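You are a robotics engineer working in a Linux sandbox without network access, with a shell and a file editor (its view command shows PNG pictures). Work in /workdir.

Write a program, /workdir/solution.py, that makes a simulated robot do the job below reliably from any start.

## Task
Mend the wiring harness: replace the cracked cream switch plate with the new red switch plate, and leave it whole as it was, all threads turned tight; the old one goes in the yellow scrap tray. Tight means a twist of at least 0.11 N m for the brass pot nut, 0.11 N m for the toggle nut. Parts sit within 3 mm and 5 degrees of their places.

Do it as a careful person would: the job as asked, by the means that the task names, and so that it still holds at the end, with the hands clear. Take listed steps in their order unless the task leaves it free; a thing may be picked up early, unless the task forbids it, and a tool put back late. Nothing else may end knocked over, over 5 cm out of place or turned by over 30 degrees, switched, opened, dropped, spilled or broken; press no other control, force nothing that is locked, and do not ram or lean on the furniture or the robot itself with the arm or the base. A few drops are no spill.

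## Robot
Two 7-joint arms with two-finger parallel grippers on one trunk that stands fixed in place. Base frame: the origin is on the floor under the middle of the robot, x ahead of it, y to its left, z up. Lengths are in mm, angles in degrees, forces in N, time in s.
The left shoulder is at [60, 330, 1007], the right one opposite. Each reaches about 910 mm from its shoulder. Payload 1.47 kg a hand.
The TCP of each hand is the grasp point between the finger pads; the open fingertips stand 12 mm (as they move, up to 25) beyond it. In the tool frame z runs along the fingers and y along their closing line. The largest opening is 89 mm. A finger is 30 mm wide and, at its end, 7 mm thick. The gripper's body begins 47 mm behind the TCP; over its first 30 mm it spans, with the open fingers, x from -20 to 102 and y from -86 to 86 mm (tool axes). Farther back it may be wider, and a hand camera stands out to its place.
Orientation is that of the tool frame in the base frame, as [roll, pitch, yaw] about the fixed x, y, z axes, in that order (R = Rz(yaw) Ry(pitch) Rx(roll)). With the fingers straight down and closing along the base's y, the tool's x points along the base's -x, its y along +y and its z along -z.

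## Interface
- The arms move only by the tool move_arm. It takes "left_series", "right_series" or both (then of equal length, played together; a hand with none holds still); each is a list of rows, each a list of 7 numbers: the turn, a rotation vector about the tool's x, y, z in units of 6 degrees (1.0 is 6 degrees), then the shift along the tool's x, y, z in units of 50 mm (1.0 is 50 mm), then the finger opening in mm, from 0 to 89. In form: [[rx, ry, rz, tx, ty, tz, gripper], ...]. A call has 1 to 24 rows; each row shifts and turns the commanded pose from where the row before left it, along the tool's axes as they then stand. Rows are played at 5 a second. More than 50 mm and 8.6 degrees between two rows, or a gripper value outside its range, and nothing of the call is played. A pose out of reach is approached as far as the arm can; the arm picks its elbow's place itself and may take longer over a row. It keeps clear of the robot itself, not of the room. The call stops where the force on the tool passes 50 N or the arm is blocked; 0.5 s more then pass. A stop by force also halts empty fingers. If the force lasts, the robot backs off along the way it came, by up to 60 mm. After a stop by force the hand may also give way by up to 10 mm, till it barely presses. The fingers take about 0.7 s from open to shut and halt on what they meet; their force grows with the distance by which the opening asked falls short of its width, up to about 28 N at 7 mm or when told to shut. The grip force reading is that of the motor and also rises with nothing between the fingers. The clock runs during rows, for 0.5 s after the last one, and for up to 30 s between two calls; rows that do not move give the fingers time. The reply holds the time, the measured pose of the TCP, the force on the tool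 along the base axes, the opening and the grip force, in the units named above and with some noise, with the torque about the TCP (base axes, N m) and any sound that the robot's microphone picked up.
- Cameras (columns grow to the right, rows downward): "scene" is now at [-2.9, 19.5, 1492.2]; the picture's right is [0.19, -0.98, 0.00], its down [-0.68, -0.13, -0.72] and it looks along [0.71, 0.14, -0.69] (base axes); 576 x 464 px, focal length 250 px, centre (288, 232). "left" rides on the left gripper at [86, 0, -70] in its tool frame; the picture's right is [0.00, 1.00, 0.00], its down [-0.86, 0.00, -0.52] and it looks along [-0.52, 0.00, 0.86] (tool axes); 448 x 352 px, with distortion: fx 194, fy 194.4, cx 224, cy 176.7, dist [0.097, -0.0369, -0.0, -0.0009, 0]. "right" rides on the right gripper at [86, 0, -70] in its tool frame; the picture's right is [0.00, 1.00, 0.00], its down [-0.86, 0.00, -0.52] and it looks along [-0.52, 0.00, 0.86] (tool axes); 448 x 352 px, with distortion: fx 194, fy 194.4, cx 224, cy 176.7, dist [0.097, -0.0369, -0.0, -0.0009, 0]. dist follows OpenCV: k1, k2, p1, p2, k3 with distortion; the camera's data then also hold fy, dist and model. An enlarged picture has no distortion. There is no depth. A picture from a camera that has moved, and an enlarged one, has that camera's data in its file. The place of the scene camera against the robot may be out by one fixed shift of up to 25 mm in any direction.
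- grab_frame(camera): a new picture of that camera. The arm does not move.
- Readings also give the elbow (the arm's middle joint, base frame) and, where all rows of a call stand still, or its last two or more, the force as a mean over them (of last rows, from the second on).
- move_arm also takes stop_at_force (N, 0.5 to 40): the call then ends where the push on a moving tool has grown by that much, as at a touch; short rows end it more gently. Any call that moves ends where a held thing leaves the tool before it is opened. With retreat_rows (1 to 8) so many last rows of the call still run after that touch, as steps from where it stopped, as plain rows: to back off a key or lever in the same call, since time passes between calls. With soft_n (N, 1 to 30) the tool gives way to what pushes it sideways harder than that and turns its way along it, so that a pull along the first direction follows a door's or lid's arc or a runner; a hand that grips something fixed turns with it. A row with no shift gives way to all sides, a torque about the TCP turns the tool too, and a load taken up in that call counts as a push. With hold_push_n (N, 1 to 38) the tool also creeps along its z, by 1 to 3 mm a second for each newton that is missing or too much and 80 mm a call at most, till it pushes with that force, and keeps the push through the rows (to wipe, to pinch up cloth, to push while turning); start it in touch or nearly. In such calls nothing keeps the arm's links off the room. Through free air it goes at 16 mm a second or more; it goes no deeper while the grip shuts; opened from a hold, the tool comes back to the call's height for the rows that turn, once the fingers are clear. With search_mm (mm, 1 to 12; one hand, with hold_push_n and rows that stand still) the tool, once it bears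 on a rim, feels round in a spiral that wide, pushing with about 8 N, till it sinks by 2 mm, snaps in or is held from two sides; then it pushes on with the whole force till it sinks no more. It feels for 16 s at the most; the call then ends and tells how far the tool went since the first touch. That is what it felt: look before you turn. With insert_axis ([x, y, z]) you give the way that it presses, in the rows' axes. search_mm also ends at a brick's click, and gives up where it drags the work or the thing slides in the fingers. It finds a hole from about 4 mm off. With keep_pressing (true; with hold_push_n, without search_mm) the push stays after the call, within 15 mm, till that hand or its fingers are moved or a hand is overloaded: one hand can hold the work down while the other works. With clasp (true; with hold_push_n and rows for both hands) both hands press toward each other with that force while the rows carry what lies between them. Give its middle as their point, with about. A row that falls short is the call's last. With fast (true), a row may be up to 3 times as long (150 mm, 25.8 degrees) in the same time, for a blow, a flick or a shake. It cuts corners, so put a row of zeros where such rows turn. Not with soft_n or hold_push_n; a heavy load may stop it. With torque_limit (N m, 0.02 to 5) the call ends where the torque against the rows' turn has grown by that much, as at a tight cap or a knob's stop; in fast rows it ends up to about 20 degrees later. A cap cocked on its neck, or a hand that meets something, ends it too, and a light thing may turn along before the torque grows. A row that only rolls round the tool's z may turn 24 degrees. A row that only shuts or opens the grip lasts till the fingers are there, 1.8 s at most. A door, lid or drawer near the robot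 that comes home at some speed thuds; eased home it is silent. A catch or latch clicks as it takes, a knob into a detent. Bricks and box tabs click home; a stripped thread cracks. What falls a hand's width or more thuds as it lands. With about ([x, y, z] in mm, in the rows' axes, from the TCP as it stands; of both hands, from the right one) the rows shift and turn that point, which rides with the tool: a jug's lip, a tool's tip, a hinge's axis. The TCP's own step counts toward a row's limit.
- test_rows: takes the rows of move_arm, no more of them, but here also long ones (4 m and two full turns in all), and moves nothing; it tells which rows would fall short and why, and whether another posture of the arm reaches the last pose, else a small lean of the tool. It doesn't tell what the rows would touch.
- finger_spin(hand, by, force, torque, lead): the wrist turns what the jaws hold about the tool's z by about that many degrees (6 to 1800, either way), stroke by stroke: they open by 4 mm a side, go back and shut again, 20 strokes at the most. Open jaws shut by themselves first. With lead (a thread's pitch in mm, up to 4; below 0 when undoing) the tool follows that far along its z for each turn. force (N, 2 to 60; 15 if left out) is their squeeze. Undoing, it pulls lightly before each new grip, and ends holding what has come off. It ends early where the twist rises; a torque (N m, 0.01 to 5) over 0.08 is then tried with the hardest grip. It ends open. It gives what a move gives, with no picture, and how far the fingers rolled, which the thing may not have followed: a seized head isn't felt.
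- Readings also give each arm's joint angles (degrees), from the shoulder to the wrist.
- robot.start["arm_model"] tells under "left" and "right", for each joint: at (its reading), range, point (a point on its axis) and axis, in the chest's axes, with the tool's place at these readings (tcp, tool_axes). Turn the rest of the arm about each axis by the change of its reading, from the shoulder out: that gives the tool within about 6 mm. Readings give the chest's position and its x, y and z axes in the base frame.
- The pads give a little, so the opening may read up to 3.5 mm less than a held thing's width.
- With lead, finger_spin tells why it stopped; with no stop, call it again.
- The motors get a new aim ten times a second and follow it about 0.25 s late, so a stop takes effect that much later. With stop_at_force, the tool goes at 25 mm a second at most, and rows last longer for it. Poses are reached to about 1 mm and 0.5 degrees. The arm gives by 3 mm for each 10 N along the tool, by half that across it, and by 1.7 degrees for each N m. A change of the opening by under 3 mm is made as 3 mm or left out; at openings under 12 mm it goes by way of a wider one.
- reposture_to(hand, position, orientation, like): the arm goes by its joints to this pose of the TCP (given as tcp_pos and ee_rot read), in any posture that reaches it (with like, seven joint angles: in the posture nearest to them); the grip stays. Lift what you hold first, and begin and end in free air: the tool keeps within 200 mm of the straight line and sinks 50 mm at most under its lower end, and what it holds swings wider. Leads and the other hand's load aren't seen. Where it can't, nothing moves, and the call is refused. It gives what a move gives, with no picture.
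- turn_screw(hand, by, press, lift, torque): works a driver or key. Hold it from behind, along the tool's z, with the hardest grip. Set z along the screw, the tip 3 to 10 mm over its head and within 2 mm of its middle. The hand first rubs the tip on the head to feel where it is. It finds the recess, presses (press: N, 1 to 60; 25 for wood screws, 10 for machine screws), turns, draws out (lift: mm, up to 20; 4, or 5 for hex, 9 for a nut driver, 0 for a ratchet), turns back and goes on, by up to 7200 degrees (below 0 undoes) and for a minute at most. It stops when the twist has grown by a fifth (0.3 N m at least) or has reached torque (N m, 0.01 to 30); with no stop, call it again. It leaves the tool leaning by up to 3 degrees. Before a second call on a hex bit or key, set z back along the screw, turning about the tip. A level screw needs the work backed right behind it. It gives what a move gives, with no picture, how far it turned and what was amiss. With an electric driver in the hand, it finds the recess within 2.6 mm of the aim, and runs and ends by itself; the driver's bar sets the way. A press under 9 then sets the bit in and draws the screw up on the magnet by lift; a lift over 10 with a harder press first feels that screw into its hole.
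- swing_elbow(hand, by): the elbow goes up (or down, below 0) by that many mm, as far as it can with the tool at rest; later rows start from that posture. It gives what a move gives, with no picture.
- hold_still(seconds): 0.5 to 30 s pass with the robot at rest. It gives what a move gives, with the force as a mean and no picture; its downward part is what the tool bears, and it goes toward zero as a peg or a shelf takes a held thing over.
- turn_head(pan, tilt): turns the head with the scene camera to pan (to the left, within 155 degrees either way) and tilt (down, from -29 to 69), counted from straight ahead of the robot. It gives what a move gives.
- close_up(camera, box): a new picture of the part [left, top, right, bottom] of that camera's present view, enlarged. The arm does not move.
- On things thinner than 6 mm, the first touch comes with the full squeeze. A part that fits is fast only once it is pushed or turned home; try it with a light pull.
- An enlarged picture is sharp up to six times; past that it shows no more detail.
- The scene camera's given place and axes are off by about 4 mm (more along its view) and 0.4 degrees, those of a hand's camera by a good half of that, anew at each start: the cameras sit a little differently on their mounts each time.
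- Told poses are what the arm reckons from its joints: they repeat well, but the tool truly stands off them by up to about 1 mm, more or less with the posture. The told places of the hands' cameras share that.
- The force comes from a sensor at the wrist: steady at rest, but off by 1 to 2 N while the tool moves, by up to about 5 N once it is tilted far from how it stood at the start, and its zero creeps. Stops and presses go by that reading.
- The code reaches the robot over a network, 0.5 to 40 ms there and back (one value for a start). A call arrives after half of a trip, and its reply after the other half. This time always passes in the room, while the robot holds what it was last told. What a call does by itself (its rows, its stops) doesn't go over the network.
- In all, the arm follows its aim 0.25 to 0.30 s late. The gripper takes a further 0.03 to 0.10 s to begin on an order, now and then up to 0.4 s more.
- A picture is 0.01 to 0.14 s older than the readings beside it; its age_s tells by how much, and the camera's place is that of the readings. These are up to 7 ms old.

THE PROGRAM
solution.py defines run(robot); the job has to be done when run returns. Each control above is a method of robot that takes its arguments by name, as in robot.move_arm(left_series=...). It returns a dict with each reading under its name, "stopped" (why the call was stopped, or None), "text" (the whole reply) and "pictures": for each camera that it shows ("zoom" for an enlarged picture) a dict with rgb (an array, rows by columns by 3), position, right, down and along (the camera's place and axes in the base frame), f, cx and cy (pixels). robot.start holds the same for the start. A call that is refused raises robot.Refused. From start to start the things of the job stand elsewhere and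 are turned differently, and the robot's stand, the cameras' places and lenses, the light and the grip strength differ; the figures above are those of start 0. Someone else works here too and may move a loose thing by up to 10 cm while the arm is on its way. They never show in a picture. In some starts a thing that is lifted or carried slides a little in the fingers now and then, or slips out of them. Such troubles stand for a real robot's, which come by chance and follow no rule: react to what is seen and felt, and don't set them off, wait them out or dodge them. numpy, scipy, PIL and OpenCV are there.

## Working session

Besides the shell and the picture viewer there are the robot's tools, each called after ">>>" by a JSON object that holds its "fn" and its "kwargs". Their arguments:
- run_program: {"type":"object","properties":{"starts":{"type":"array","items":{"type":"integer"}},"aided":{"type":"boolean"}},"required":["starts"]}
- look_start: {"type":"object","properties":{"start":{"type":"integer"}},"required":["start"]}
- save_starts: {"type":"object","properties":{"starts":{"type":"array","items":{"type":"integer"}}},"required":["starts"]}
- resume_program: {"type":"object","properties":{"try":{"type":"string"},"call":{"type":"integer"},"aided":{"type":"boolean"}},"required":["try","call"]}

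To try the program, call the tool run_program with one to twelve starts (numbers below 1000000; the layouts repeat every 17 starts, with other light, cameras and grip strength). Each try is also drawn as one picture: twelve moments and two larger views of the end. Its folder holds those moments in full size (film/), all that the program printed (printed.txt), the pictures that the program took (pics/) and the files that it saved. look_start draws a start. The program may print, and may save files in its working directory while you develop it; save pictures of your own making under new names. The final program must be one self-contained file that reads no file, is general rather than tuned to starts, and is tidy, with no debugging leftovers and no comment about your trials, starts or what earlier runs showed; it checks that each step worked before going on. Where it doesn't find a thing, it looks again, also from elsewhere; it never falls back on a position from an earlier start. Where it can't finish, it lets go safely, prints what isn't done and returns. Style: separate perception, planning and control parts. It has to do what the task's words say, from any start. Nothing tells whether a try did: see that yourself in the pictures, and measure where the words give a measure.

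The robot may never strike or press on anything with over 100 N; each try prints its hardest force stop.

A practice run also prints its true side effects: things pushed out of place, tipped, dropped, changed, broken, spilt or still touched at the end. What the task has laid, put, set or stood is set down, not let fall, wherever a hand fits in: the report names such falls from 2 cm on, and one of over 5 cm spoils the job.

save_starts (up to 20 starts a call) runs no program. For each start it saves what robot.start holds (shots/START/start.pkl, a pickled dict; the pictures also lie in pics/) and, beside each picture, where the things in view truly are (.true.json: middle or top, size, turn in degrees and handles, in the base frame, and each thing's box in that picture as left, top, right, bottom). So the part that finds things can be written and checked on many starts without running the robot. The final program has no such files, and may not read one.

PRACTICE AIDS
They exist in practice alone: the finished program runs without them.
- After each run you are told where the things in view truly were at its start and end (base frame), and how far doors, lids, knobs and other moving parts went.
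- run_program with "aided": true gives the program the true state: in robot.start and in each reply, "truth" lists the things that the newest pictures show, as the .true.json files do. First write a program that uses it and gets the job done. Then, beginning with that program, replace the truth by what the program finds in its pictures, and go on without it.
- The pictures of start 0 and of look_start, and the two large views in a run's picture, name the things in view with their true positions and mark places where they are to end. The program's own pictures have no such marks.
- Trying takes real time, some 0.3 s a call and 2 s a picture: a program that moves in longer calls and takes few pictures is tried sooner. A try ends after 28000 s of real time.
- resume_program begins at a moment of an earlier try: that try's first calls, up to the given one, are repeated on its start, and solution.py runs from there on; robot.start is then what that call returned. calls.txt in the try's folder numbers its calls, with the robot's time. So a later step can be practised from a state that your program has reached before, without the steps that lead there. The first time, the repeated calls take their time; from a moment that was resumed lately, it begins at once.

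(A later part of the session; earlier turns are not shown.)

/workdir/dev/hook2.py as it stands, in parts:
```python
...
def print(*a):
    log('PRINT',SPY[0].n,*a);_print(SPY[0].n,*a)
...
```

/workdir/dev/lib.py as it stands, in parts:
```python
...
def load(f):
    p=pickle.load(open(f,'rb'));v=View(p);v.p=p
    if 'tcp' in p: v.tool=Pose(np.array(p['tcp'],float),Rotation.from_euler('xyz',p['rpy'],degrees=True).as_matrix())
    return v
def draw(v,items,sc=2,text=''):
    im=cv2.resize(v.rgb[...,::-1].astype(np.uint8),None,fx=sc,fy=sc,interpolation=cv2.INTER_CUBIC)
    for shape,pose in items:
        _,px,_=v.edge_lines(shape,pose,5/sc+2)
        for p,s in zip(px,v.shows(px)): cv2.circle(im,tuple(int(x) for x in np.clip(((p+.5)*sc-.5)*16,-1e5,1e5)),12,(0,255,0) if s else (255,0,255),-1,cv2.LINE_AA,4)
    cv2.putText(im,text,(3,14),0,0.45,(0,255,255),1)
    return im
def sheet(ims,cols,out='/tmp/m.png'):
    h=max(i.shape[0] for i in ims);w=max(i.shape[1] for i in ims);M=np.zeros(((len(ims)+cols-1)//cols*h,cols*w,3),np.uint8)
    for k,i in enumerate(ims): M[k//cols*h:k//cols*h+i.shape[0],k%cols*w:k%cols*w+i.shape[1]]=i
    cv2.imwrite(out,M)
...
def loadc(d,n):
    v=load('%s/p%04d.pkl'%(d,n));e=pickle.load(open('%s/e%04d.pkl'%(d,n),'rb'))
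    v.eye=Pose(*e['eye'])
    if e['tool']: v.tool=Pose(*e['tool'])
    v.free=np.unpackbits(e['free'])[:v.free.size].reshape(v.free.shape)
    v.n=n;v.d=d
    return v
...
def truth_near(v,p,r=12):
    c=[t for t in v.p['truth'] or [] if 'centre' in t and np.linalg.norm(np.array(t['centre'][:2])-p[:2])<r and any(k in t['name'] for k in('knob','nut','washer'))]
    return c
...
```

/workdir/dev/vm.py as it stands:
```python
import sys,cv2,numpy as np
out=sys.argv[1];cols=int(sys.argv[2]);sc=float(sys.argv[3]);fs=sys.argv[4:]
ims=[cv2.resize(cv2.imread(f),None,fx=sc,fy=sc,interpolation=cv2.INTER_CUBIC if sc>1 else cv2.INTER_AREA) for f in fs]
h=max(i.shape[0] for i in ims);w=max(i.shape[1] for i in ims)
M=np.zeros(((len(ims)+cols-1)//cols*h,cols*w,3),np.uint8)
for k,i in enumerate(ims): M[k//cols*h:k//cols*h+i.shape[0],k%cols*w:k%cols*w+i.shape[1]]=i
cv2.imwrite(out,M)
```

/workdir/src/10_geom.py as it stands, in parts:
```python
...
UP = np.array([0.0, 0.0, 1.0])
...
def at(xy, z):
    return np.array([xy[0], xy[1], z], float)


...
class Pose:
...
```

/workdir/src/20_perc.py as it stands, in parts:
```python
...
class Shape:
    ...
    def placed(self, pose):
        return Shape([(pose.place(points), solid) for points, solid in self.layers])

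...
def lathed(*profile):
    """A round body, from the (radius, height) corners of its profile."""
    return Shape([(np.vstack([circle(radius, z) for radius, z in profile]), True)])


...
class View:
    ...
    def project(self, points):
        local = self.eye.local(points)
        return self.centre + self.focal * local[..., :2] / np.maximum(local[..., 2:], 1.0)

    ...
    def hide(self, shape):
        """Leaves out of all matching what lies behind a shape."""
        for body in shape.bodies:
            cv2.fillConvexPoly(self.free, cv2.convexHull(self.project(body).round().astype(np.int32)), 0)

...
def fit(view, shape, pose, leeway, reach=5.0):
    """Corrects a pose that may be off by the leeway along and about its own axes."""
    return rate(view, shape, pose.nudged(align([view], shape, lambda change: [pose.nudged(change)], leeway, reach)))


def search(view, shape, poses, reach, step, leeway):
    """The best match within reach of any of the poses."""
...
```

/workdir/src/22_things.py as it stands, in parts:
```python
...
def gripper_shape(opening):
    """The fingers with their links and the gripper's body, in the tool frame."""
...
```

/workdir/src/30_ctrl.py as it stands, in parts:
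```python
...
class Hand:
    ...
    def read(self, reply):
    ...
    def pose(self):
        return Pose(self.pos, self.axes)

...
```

View /tmp/m.png

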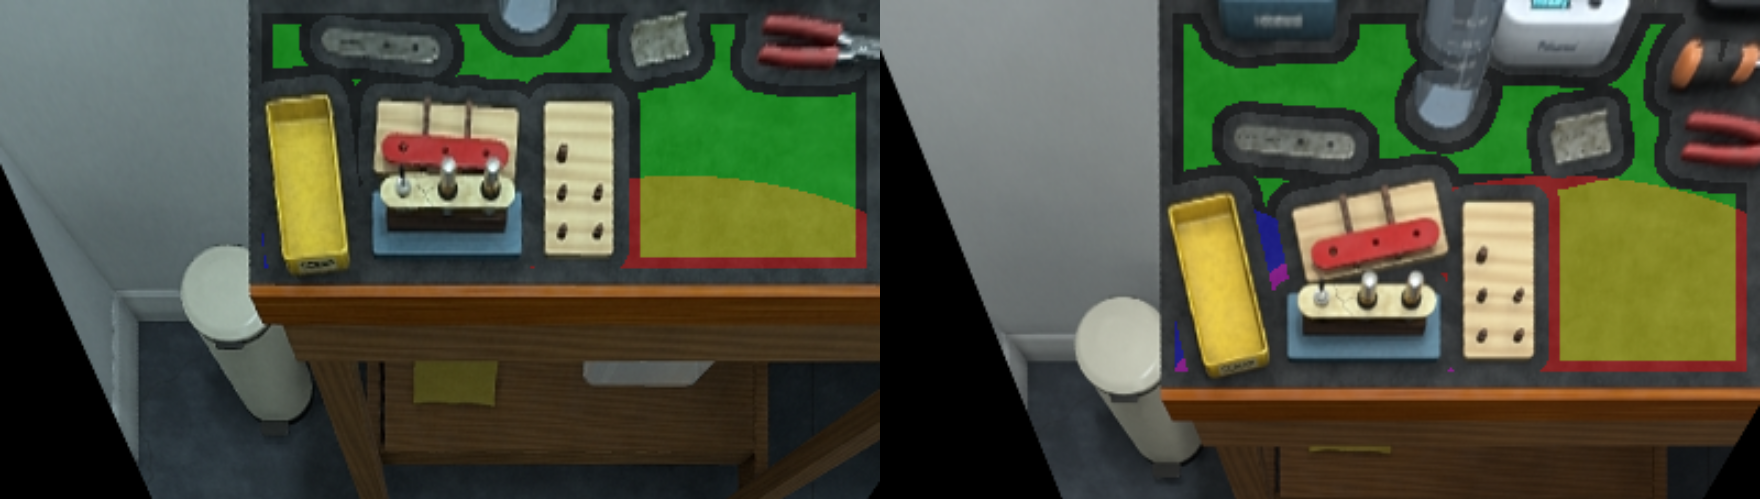

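```bash
cd /workdir && sed -n 3618,3660p runs/023_start12/log.txt | cut -c1-170; sed -n 444,545p runs/023_start12/log.txt | cut -c1-150 | grep -v "^ *>> stopped"
```

```text
3081 r8  t2900 [544.4, -76.2, 1007.4] [-180.0, 0.0, 90.1] j7 -57.9 F [-0.9, -0.9, -0.4] Tz -0.04 op 18.8 27.6
     TRUTH domkno[544,-76,990]/-90/0
3082 pic right
     TRUTH potnut[541,-65,951]/-110/0
  SEE look held_pose [-2.92 -0.18 31.  ] yaw -180.0 [ 0.05  9.73 -0.01] q0.78
  SEE sight_post search [541.85 -12.1  944.04] yaw 90.2 [0. 0. 0.] q0.78
3083 r3  t2901 [542.3, -58.1, 1007.5] [180.0, 9.8, 90.0] j7 -49.9 F [-0.3, -0.9, -0.2] Tz -0.03 op 18.8 28.2
     TRUTH domkno[542,-60,990]/-90/10
3084 r reposture_to  t2902 [542.2, -57.9, 1007.0] [-179.9, 9.8, 90.1] j7 -49.9 F [-0.1, -1.0, -0.2] Tz -0.04 op 18.8 28.1
3085 r3 {'stop_at_force': 3.0} t2903 [542.4, -57.6, 998.0] [-179.9, 9.8, 90.1] j7 -49.6 F [-0.6, -0.9, -0.1] Tz -0.03 op 18.8 28.4
     TRUTH domkno[542,-60,981]/-90/10
3086 r16 {'stop_at_force': 2.0} t2906 [542.2, -57.0, 991.1] [-179.9, 9.8, 90.1] j7 -49.4 F [-0.7, -0.9, 0.3] Tz -0.03 op 18.8 27.8
     >> stopped in row 10 (right hand): touch
     TRUTH domkno[542,-59,974]/-90/10
3087 r3 {'hold_push_n': 4.0, 'search_mm': 3.0} t2913 [541.4, -61.7, 987.6] [-179.9, 10.2, 89.9] j7 -49.5 F [-0.1, -1.3, 1.1] Tz -0.04 op 18.8 27.7
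     >> the right tool went since the first touch: [-0.9, -4.4, -3.8]
     >> stopped in row 3 (right hand): it sank and bears again, or is held from two sides
     TRUTH domkno[541,-64,971]/-91/13
3088 r reposture_to  t2914 [541.4, -61.9, 987.7] [-179.9, 9.7, 90.4] j7 -50.2 F [0.6, -0.3, -2.1] Tz -0.03 op 18.8 27.9
     TRUTH domkno[541,-64,971]/-90/12
3089 r1  t2915 [541.4, -61.7, 988.1] [-179.9, 9.7, 90.4] j7 -50.2 F [-0.3, -0.9, 0.0] Tz -0.04 op 28.1 0.1
     TRUTH domkno[541,-64,971]/-91/12
3090 r2  t2916 [541.2, -61.9, 1007.0] [-179.9, 9.6, 90.4] j7 -50.8 F [-0.5, -1.2, 0.0] Tz -0.04 op 28.1 0.1
3091 r2  t2917 [541.3, -61.9, 1006.9] [-179.9, 9.7, 90.4] j7 -50.7 F [-0.2, -1.0, -0.1] Tz -0.04 op 28.1 0.0
3092 r3  t2918 [542.1, -66.5, 1010.3] [-179.9, 0.0, 90.4] j7 -56.9 F [-0.2, -0.8, -0.2] Tz -0.05 op 28.1 0.2
3093 r reposture_to  t2919 [542.2, -66.4, 1010.2] [-179.9, 0.0, 90.4] j7 -56.9 F [-0.3, -0.7, -0.2] Tz -0.05 op 28.1 0.1
3094 r1  t2920 [542.1, -66.4, 1010.2] [-179.9, 0.0, 90.4] j7 -56.9 F [-0.3, -0.8, -0.3] Tz -0.04 op 0.0 21.9
3095 r1 {'stop_at_force': 3.0} t2921 [542.1, -66.2, 1007.1] [-179.9, 0.0, 90.4] j7 -56.9 F [-0.3, -0.3, 0.3] Tz -0.05 op 0.0 21.6
3096 r14 {'stop_at_force': 2.0} t2922 [542.2, -66.6, 1004.4] [-179.9, 0.0, 90.4] j7 -56.9 F [-0.3, -0.5, 0.0] Tz -0.03 op 0.0 22.1
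     >> stopped in row 5 (right hand): touch
     TRUTH domkno[541,-64,971]/-91/11
3097 r24 {'stop_at_force': 19.0} t2927 [543.1, -66.6, 1003.9] [-179.9, 0.0, 90.4] j7 -56.9 F [-0.4, -0.3, 0.2] Tz -0.05 op 0.0 21.8
     >> stopped in row 21 (right hand): touch
     TRUTH domkno[541,-65,965]/-91/0
3098 r reposture_to  t2928 [542.4, -65.8, 1001.4] [179.7, 0.1, 90.4] j7 -56.7 F [-0.7, -0.7, 0.2] Tz -0.05 op 0.0 22.5
3099 r23 {'stop_at_force': 24.0} t2933 [542.4, -65.7, 997.4] [179.8, 0.0, 90.4] j7 -56.7 F [-6.6, -4.9, 18.7] Tz -0.03 op 0.0 22.1
     >> heard: snap
     TRUTH domkno[541,-65,964]/-91/0 drewas[542,-65,946]/-95/0
3100 r reposture_to  t2934 [542.3, -66.0, 1001.4] [-179.9, 0.0, 90.4] j7 -56.8 F [-0.5, -0.4, 0.2] Tz -0.05 op 0.0 21.8
3101 r1  t2934 [542.0, -66.4, 1007.4] [-179.9, 0.0, 90.4] j7 -56.9 F [-0.6, -0.7, -0.3] Tz -0.05 op 0.0 21.8
3102 r2  t2935 [542.1, -66.4, 1007.0] [-179.9, 0.0, 90.4] j7 -56.9 F [-0.6, -0.5, 0.0] Tz -0.05 op 0.0 22.1
STEP 3102 put back a knob
3103 r8  t2938 [594.1, -333.5, 1007.2] [-179.9, 0.0, 90.0] j7 -88.3 F [-0.4, -0.9, -0.3] Tz -0.04 op 28.7 0.0
STEP 286 lay the old plate in the tray
287 r3  t452 [694.8, -326.6, 985.4] [-179.9, 0.1, 90.1] j7 -86.0 F [0.1, -0.5, 0.1] Tz -0.02 op 34.6 0.1
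288 r2  t453 [694.9, -326.6, 1006.7] [-179.9, 0.1, 90.1] j7 -86.1 F [-0.1, -0.7, -0.3] Tz -0.02 op 34.6 0.0
289 r10  t456 [541.8, -11.1, 1030.1] [-179.8, 0.1, 90.1] j7 -51.5 F [-0.4, -0.7, -0.4] Tz -0.02 op 88.4 0.0
290 pic right
  SEE view_holder find_oblong [541.86 -10.74 944.04] yaw 90.2 [ 0.  0. -0.] q0.98
291 r3  t457 [541.8, -11.1, 1100.1] [-179.9, 0.0, 90.1] j7 -51.5 F [0.0, -0.8, 0.0] Tz -0.02 op 88.4 0.1
292 r12  t460 [279.6, -339.9, 1199.9] [-179.9, 0.0, 90.0] j7 -89.5 F [0.2, -0.4, -0.1] Tz -0.01 op 88.4 0.1
293 l13  t464 [542.5, -11.2, 1031.3] [-179.8, -0.2, -90.0] j7 -56.9 F [0.3, 0.1, 0.3] Tz -0.01 op 88.8 0.0
294 pic left
  SEE view_holder find_oblong [542.02  -7.95 944.29] yaw 90.2 [ 0.  0. -0.] q0.97
295 l24  t469 [542.8, -8.9, 1030.5] [179.8, 0.1, 90.3] j7 116.3 F [0.5, 0.0, 0.4] Tz 0.0 op 88.8 0.1
296 pic left
  SEE view_holder find_oblong [539.87 -10.96 944.39] yaw 90.3 [ 0.  0. -0.] q0.98
297 l24  t475 [542.5, -8.8, 1031.6] [-179.9, 0.0, -89.8] j7 -56.6 F [0.6, 0.0, 0.3] Tz 0.0 op 88.8 0.1
298 l reposture_to  t476 [542.4, -7.7, 1030.6] [-179.9, 0.0, -89.7] j7 -56.6 F [0.6, -0.1, 0.3] Tz 0.0 op 88.8 0.1
299 pic left
  SEE view_holder find_oblong [542.01  -7.95 944.13] yaw 90.3 [ 0.  0. -0.] q0.97
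300 l1  t477 [542.0, -8.0, 1030.4] [-179.9, 0.0, -89.7] j7 -56.5 F [0.5, 0.0, 0.4] Tz 0.0 op 48.5 0.1
301 l9 {'stop_at_force': 5.0} t479 [542.0, -10.9, 986.3] [-179.9, 0.0, -89.7] j7 -56.3 F [0.5, -0.1, 0.4] Tz 0.01 op 48.5 0.1
302 pic left
  SEE pick_plate search [540.9   -9.54 944.09] yaw 90.3 [-0.12  0.   -0.  ] q0.83
303 l2  t480 [540.8, -10.0, 986.2] [-179.9, 0.0, -89.7] j7 -56.3 F [0.4, -0.1, 0.4] Tz 0.0 op 48.5 0.0
304 l reposture_to  t481 [540.9, -10.0, 986.2] [-179.9, 0.0, -89.7] j7 -56.3 F [0.6, -0.1, 0.4] Tz 0.0 op 48.5 0.1
305 l6 {'stop_at_force': 3.0} t483 [541.1, -9.9, 969.6] [-180.0, 0.0, -89.7] j7 -56.3 F [0.5, 0.1, 0.6] Tz 0.0 op 48.5 0.0
306 l9 {'stop_at_force': 2.0} t485 [540.5, -9.6, 961.1] [-179.9, 0.0, -89.7] j7 -56.4 F [0.5, 0.0, 0.6] Tz -0.01 op 48.5 0.1
307 l1  t487 [541.8, -9.5, 964.0] [-179.8, -0.2, -89.6] j7 -56.5 F [-0.3, 0.9, 4.2] Tz -0.03 op 38.0 28.0
     TRUTH swipla[541,-10,944]/-90/3
308 l6 {'stop_at_force': 8.0} t488 [541.2, -9.3, 972.8] [179.8, -0.1, -89.6] j7 -56.4 F [0.7, 0.7, 0.2] Tz 0.0 op 38.0 27.8
     TRUTH swipla[541,-11,953]/-90/3
309 l1 {'stop_at_force': 8.0} t489 [541.2, -9.3, 972.7] [179.8, -0.1, -89.6] j7 -56.4 F [0.6, 0.5, 0.3] Tz 0.0 op 38.0 28.4
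310 l6 {'stop_at_force': 8.0} t491 [541.0, -9.7, 985.1] [179.9, -0.1, -89.6] j7 -56.3 F [0.5, 0.0, 0.1] Tz -0.01 op 38.0 27.6
     TRUTH swipla[540,-11,965]/-90/3
311 l6 {'stop_at_force': 8.0} t493 [540.7, -9.6, 1013.3] [179.8, -0.1, -89.6] j7 -56.1 F [0.5, 0.0, 0.3] Tz -0.01 op 38.0 27.9
     TRUTH swipla[540,-11,993]/-90/3
312 l12  t496 [620.4, 158.8, 1018.9] [-179.6, 0.0, -2.3] j7 9.6 F [0.5, 0.0, 0.2] Tz 0.0 op 38.0 27.6
     TRUTH swipla[621,158,999]/-3/2
313 l reposture_to  t496 [620.4, 159.0, 1021.7] [-179.6, 0.0, -2.4] j7 9.6 F [0.5, -0.1, 0.2] Tz -0.01 op 38.0 27.4
     TRUTH swipla[621,159,1002]/-3/2
314 pic left
  SEE look held_pose [ 1.16  0.46 18.98] yaw -179.8 [ 0.22 -0.76 -0.21] q0.94
  SEE find_tray search [623.6  158.02 900.04] yaw -0.9 [ 0.  0. -0.] q0.97
315 l12 {'stop_at_force': 5.0} t500 [622.3, 159.1, 964.5] [-179.7, -0.5, -0.9] j7 10.6 F [0.6, -0.1, 0.2] Tz 0.0 op 38.0 28.5
     TRUTH swipla[623,159,944]/-1/3
316 l10 {'stop_at_force': 3.0} t502 [622.7, 159.1, 935.4] [-179.7, -0.5, -0.9] j7 10.3 F [0.7, -0.2, 0.4] Tz 0.0 op 38.0 27.9
     TRUTH swipla[623,159,915]/-1/3
317 l14 {'stop_at_force': 2.0} t505 [623.1, 159.2, 928.2] [-179.7, -0.5, -0.9] j7 10.2 F [0.7, -0.2, 0.6] Tz 0.0 op 38.0 27.7
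     TRUTH swipla[624,159,908]/-1/3
318 l1  t505 [623.1, 159.2, 928.2] [-179.7, -0.5, -0.9] j7 10.2 F [0.5, -0.2, 0.6] Tz 0.0 op 38.0 27.5
319 l1  t506 [623.0, 159.2, 928.3] [-179.7, -1.0, -0.9] j7 10.3 F [0.6, -0.1, 0.5] Tz 0.0 op 46.5 0.2
     TRUTH swipla[624,159,905]/-1/0
320 l3  t508 [622.8, 158.8, 959.0] [-179.7, -1.1, -0.9] j7 10.8 F [0.4, -0.2, 0.3] Tz -0.01 op 46.5 0.0
321 l3  t509 [622.3, 159.5, 1007.3] [-179.7, -1.1, -0.9] j7 11.3 F [0.5, -0.1, 0.5] Tz -0.01 op 46.5 0.1
322 l2  t510 [624.0, 159.4, 1017.0] [179.8, 0.0, -0.9] j7 10.8 F [0.6, -0.1, 0.3] Tz -0.01 op 88.8 0.1
323 pic left
  SEE find_plate find_oblong [623.04 160.06 903.36] yaw 179.3 [ 0.02  1.04 -0.  ] q0.96
STEP 323 fit the new plate
324 l11  t513 [632.0, -10.2, 1017.1] [-179.9, 0.1, -76.7] j7 -46.9 F [0.5, 0.1, 0.3] Tz 0.0 op 88.8 0.0
325 pic left
  SEE find_plate find_oblong [651.87 -15.89 916.73] yaw 102.9 [-0.79 -0.16 -0.  ] q0.94
326 l4  t515 [652.2, -12.8, 1007.3] [179.9, -15.7, -77.2] j7 -54.0 F [0.6, -0.1, 0.4] Tz -0.03 op 48.5 0.0
327 l10 {'stop_at_force': 5.0} t517 [651.6, -13.3, 962.9] [179.9, -15.7, -77.2] j7 -55.4 F [0.7, 0.0, 0.6] Tz -0.03 op 47.9 0.0
328 pic left
  SEE pick_plate search [651.41 -15.81 916.62] yaw 103.1 [-0.73 -0.15 -0.  ] q0.91
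329 l2  t518 [651.7, -13.2, 963.0] [179.9, -15.7, -77.2] j7 -55.3 F [0.8, -0.1, 0.4] Tz -0.04 op 47.9 0.0
330 l reposture_to  t519 [650.6, -13.4, 962.2] [179.9, -15.7, -77.2] j7 -55.4 F [0.6, 0.0, 0.6] Tz -0.03 op 48.5 0.2
331 l6 {'stop_at_force': 3.0} t521 [651.1, -13.7, 945.5] [179.9, -15.7, -77.2] j7 -55.9 F [0.5, -0.1, 0.6] Tz -0.02 op 47.9 0.1
332 l9 {'stop_at_force': 2.0} t523 [650.6, -13.5, 935.9] [179.9, -15.7, -77.2] j7 -56.1 F [0.6, -0.1, 0.5] Tz -0.02 op 47.9 0.1
333 l1  t524 [650.6, -13.5, 936.0] [179.9, -15.7, -77.0] j7 -56.0 F [0.7, 0.0, 0.6] Tz -0.03 op 38.0 27.7
     TRUTH swipla[651,-18,916]/-77/0
334 l6 {'stop_at_force': 8.0} t526 [650.8, -13.5, 948.4] [179.9, -15.7, -77.0] j7 -55.5 F [0.6, 0.2, 0.3] Tz -0.03 op 38.0 28.2
     TRUTH swipla[651,-18,929]/-77/0
335 l1 {'stop_at_force': 8.0} t527 [650.9, -13.5, 948.5] [179.9, -15.7, -77.0] j7 -55.5 F [0.6, 0.1, 0.2] Tz -0.03 op 38.0 28.0
336 l6 {'stop_at_force': 8.0} t529 [650.6, -13.6, 959.5] [179.9, -15.7, -77.0] j7 -55.2 F [0.6, 0.0, 0.1] Tz -0.03 op 38.0 27.3
     TRUTH swipla[651,-18,940]/-77/0
337 l12 {'stop_at_force': 8.0} t532 [650.9, -13.5, 1016.2] [-180.0, -15.7, -77.0] j7 -53.2 F [0.7, -0.1, 0.2] Tz -0.04 op 38.0 27.7
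     TRUTH swipla[651,-17,997]/-77/0
338 l5  t533 [502.8, -6.7, 1015.6] [179.7, -15.0, -89.9] j7 -62.4 F [0.7, 0.0, 0.4] Tz -0.04 op 38.0 27.9
     TRUTH swipla[502,-11,996]/-90/1
339 l reposture_to  t534 [502.9, -7.9, 1017.0] [179.7, -15.0, -89.9] j7 -62.2 F [0.7, 0.1, 0.2] Tz -0.04 op 38.0 27.7
     TRUTH swipla[502,-12,997]/-90/1
340 pic left
  SEE look held_pose [-0.89  0.15 19.71] yaw -179.8 [ -0.06 -16.98  -0.21] q0.88
  SEE fit_new_plate search [541.13  -9.15 944.12] yaw 90.2 [0. 0. 0.] q0.81
341 l2  t535 [541.1, -4.1, 1016.7] [179.9, -16.8, -89.6] j7 -65.1 F [0.7, 0.1, 0.2] Tz -0.05 op 38.0 27.6
     TRUTH swipla[541,-8,997]/-90/1
342 l reposture_to  t536 [540.8, -4.2, 1016.9] [179.9, -16.8, -89.6] j7 -65.1 F [0.7, 0.0, 0.1] Tz -0.04 op 38.0 28.2
     TRUTH swipla[540,-8,997]/-90/1
343 l14 {'stop_at_force': 3.0} t539 [541.3, -4.8, 976.5] [179.8, -16.8, -89.6] j7 -66.5 F [0.6, 0.0, 0.3] Tz -0.03 op 38.0 27.3
     TRUTH swipla[541,-9,957]/-90/1
344 l16 {'stop_at_force': 2.0} t543 [541.4, -5.4, 964.1] [179.9, -16.7, -89.6] j7 -66.8 F [0.4, -0.1, 1.2] Tz -0.02 op 38.0 27.4
     TRUTH swipla[541,-10,944]/-90/1
345 l1  t544 [541.4, -5.3, 964.1] [179.9, -17.2, -89.6] j7 -67.3 F [0.5, 0.2, 0.6] Tz -0.03 op 46.5 0.0
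     TRUTH swipla[541,-10,943]/-90/0
346 l3  t545 [540.6, -4.8, 994.2] [179.9, -17.2, -89.6] j7 -66.1 F [0.7, 0.1, 0.5] Tz -0.04 op 46.5 0.1
347 l2  t546 [541.3, -5.3, 1007.1] [179.9, -17.2, -89.6] j7 -65.6 F [0.8, 0.0, 0.5] Tz -0.04 op 46.5 0.0
348 l4  t548 [541.5, -10.9, 1017.4] [-180.0, -0.1, -89.6] j7 -53.2 F [0.5, 0.1, 0.4] Tz 0.0 op 88.4 0.1
349 pic left
  SEE find_plate find_oblong [540.81  -8.28 943.95] yaw 90.2 [-0.36 -0.04  0.  ] q0.91
STEP 349 put back a washer
```

```bash
cd /workdir && R=runs/023_start12; python3 dev/vm.py /tmp/m.png 3 1.4 $R/v0302.jpg $R/v0340.jpg $R/v3082.jpg $R/v0377.jpg $R/v0481.jpg $R/v2567.jpg
```

```text
(no output)
```

View /tmp/m.png

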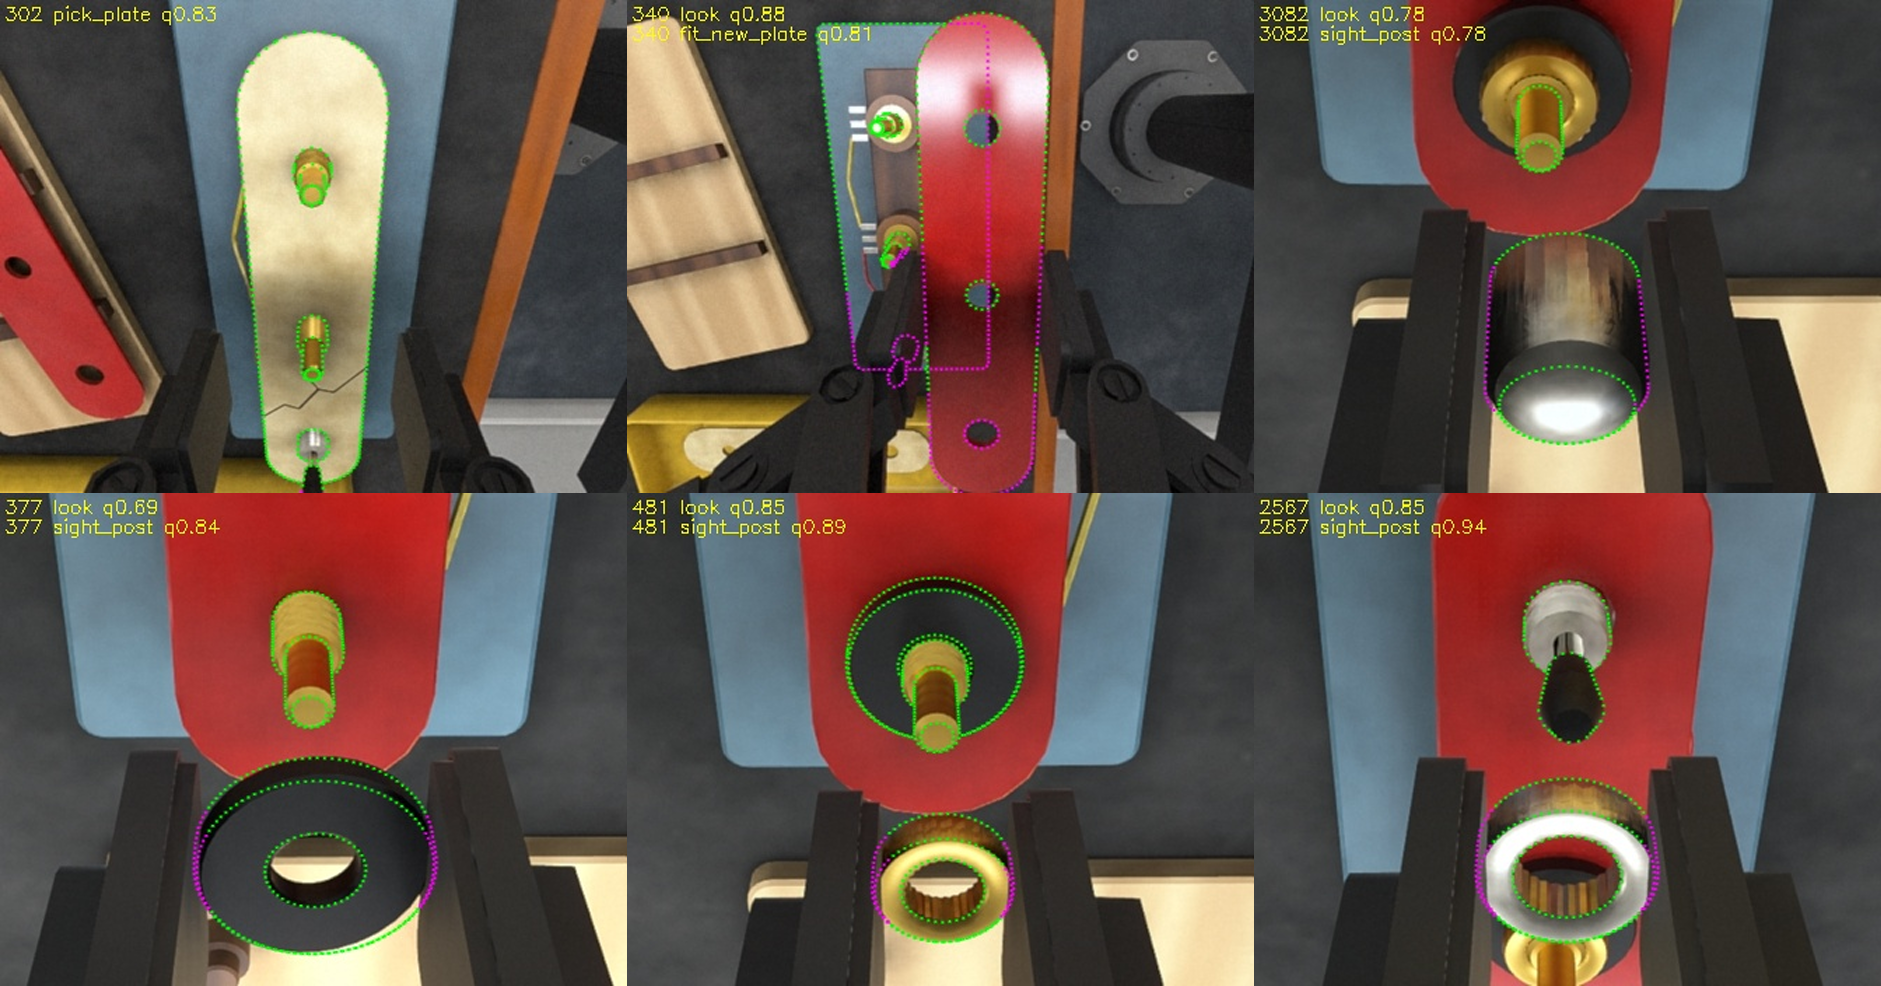

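```bash
cd /workdir && cat > /tmp/a.py <<'E'
exec(open('/workdir/dev/lib.py').read())
from scipy.optimize import minimize
D='runs/023_start%d'
V=[]
for n in (3082,3153):
    v=loadc(D%12,n);v.free=load(D%12+'/p%04d.pkl'%n).free;v.hide(gripper_shape(18.8).placed(v.tool))
    t=truth_near(v,v.tool.pos)[0];print(t,v.tool.pos)
    V.append((v,at(v.tool.pos,t['centre'][2]-9)))
for s,n in ((4,35),(6,34),(9,33),(12,34)):
    v=loadc(D%s,n);t=truth_near(v,v.tool.pos)[0];V.append((v,at(t['centre'],900)))
for s,n in ((4,19),(6,18),(9,17),(12,38)):
    v=loadc(D%s,n);t=[t for t in v.p['truth'] if 'knob' in t['name']];t=min(t,key=lambda t:abs(t['centre'][1]+10-v.tool.pos[1]-20));V.append((v,at(t['centre'],955)))
def dome(r,z,H): return lathed(*[(r*np.cos(a),z+H*np.sin(a)) for a in np.radians([0,15,30,45,60,75])])
for r,z,H in [(8,16.3,.1),(8,16.3,1.7),(8,15.8,2.2),(8,15.3,2.7),(8,15,3),(8.1,15,3),(8.1,14.5,3.5)]:
    sh=dome(r,z,H);o=[];zz=[]
    for v,p in V:
        m=search(v,sh,[Pose(p)],4,.7,[1,1,0,0,0,0]);o.append(m.quality)
        m2=fit(v,sh,m.pose,[2,2,3,0,6,0]);zz.append(m2.pose.tilt)
    print(r,z,H,np.array(o),np.mean(o).round(3))
E
python3 /tmp/a.py
```

```text
{'name': 'black dress washer', 'centre': [542.0, -66.0, 946.0], 'size': [26.0, 26.0, 4.0], 'yaw': -95.0, 'tilt': 0, 'foot_top_z': [944.0, 948.0]} [ 545.3   -75.98 1007.25]
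{'name': 'black dress washer', 'centre': [543.0, -11.0, 946.0], 'size': [26.0, 26.0, 4.0], 'yaw': -85.0, 'tilt': 0, 'foot_top_z': [944.0, 948.0]} [ 543.01  -21.47 1006.55]
8 16.3 0.1 [0.2  0.11 0.95 0.94 0.94 0.93 0.81 0.76 0.73 0.83] 0.721
8 16.3 1.7 [0.19 0.19 0.95 0.94 0.94 0.93 0.81 0.75 0.73 0.83] 0.725
8 15.8 2.2 [0.19 0.23 0.95 0.93 0.92 0.93 0.79 0.73 0.7  0.82] 0.72
8 15.3 2.7 [0.16 0.23 0.94 0.92 0.91 0.91 0.78 0.71 0.69 0.81] 0.705
8 15 3 [0.26 0.24 0.93 0.9  0.89 0.9  0.76 0.7  0.66 0.8 ] 0.705
8.1 15 3 [0.21 0.2  0.94 0.94 0.94 0.93 0.77 0.74 0.68 0.79] 0.714
8.1 14.5 3.5 [0.24 0.36 0.94 0.93 0.93 0.92 0.76 0.72 0.67 0.78] 0.724
```

```bash
cd /workdir && sed -i "s/t=truth_near(v,v.tool.pos)\[0\];print/t=[t for t in truth_near(v,v.tool.pos) if 'knob' in t['name']][0];print/; s/t=truth_near(v,v.tool.pos)\[0\];V/t=truth_near(v,v.tool.pos)[0];V/" /tmp/a.py && cat >> /tmp/a.py <<'E'
ims=[]
sh=lathed((9.3,0),(9.3,14.6),(8,16.3))+dome(8,16.3,1.7)
for v,p in V[:3]+V[6:7]:
    m=search(v,dome(8,16.3,1.7),[Pose(p)],4,.7,[1,1,0,0,0,0]);print(m.pose.pos-p)
    c=v.project(m.pose.pos+8*UP).astype(int)*3
    for it in ([],[(sh,m.pose)]):
        im=draw(v,it,3);ims.append(im[max(c[1]-290,0):c[1]+290,c[0]-220:c[0]+220])
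sheet(ims[::2]+ims[1::2],4)
E
python3 /tmp/a.py
```

```text
{'name': 'dome knob', 'centre': [544.0, -76.0, 990.0], 'size': [19.0, 19.0, 18.0], 'yaw': -90.0, 'tilt': 0, 'foot_top_z': [981.0, 999.0]} [ 545.3   -75.98 1007.25]
{'name': 'dome knob', 'centre': [542.0, -21.0, 990.0], 'size': [19.0, 19.0, 18.0], 'yaw': -90.0, 'tilt': 0, 'foot_top_z': [980.0, 999.0]} [ 543.01  -21.47 1006.55]
8 16.3 0.1 [0.83 0.47 0.95 0.94 0.94 0.93 0.81 0.76 0.73 0.83] 0.819
8 16.3 1.7 [0.81 0.5  0.95 0.94 0.94 0.93 0.81 0.75 0.73 0.83] 0.818
8 15.8 2.2 [0.81 0.37 0.95 0.93 0.92 0.93 0.79 0.73 0.7  0.82] 0.796
8 15.3 2.7 [0.76 0.54 0.94 0.92 0.91 0.91 0.78 0.71 0.69 0.81] 0.796
8 15 3 [0.71 0.5  0.93 0.9  0.89 0.9  0.76 0.7  0.66 0.8 ] 0.776
8.1 15 3 [0.48 0.39 0.94 0.94 0.94 0.93 0.77 0.74 0.68 0.79] 0.761
8.1 14.5 3.5 [0.6  0.42 0.94 0.93 0.93 0.92 0.76 0.72 0.67 0.78] 0.766
[-0.13 -0.38  0.  ]
[-0.34 -4.73  0.  ]
[0.52 0.43 0.  ]
[0.15 0.45 0.  ]
```

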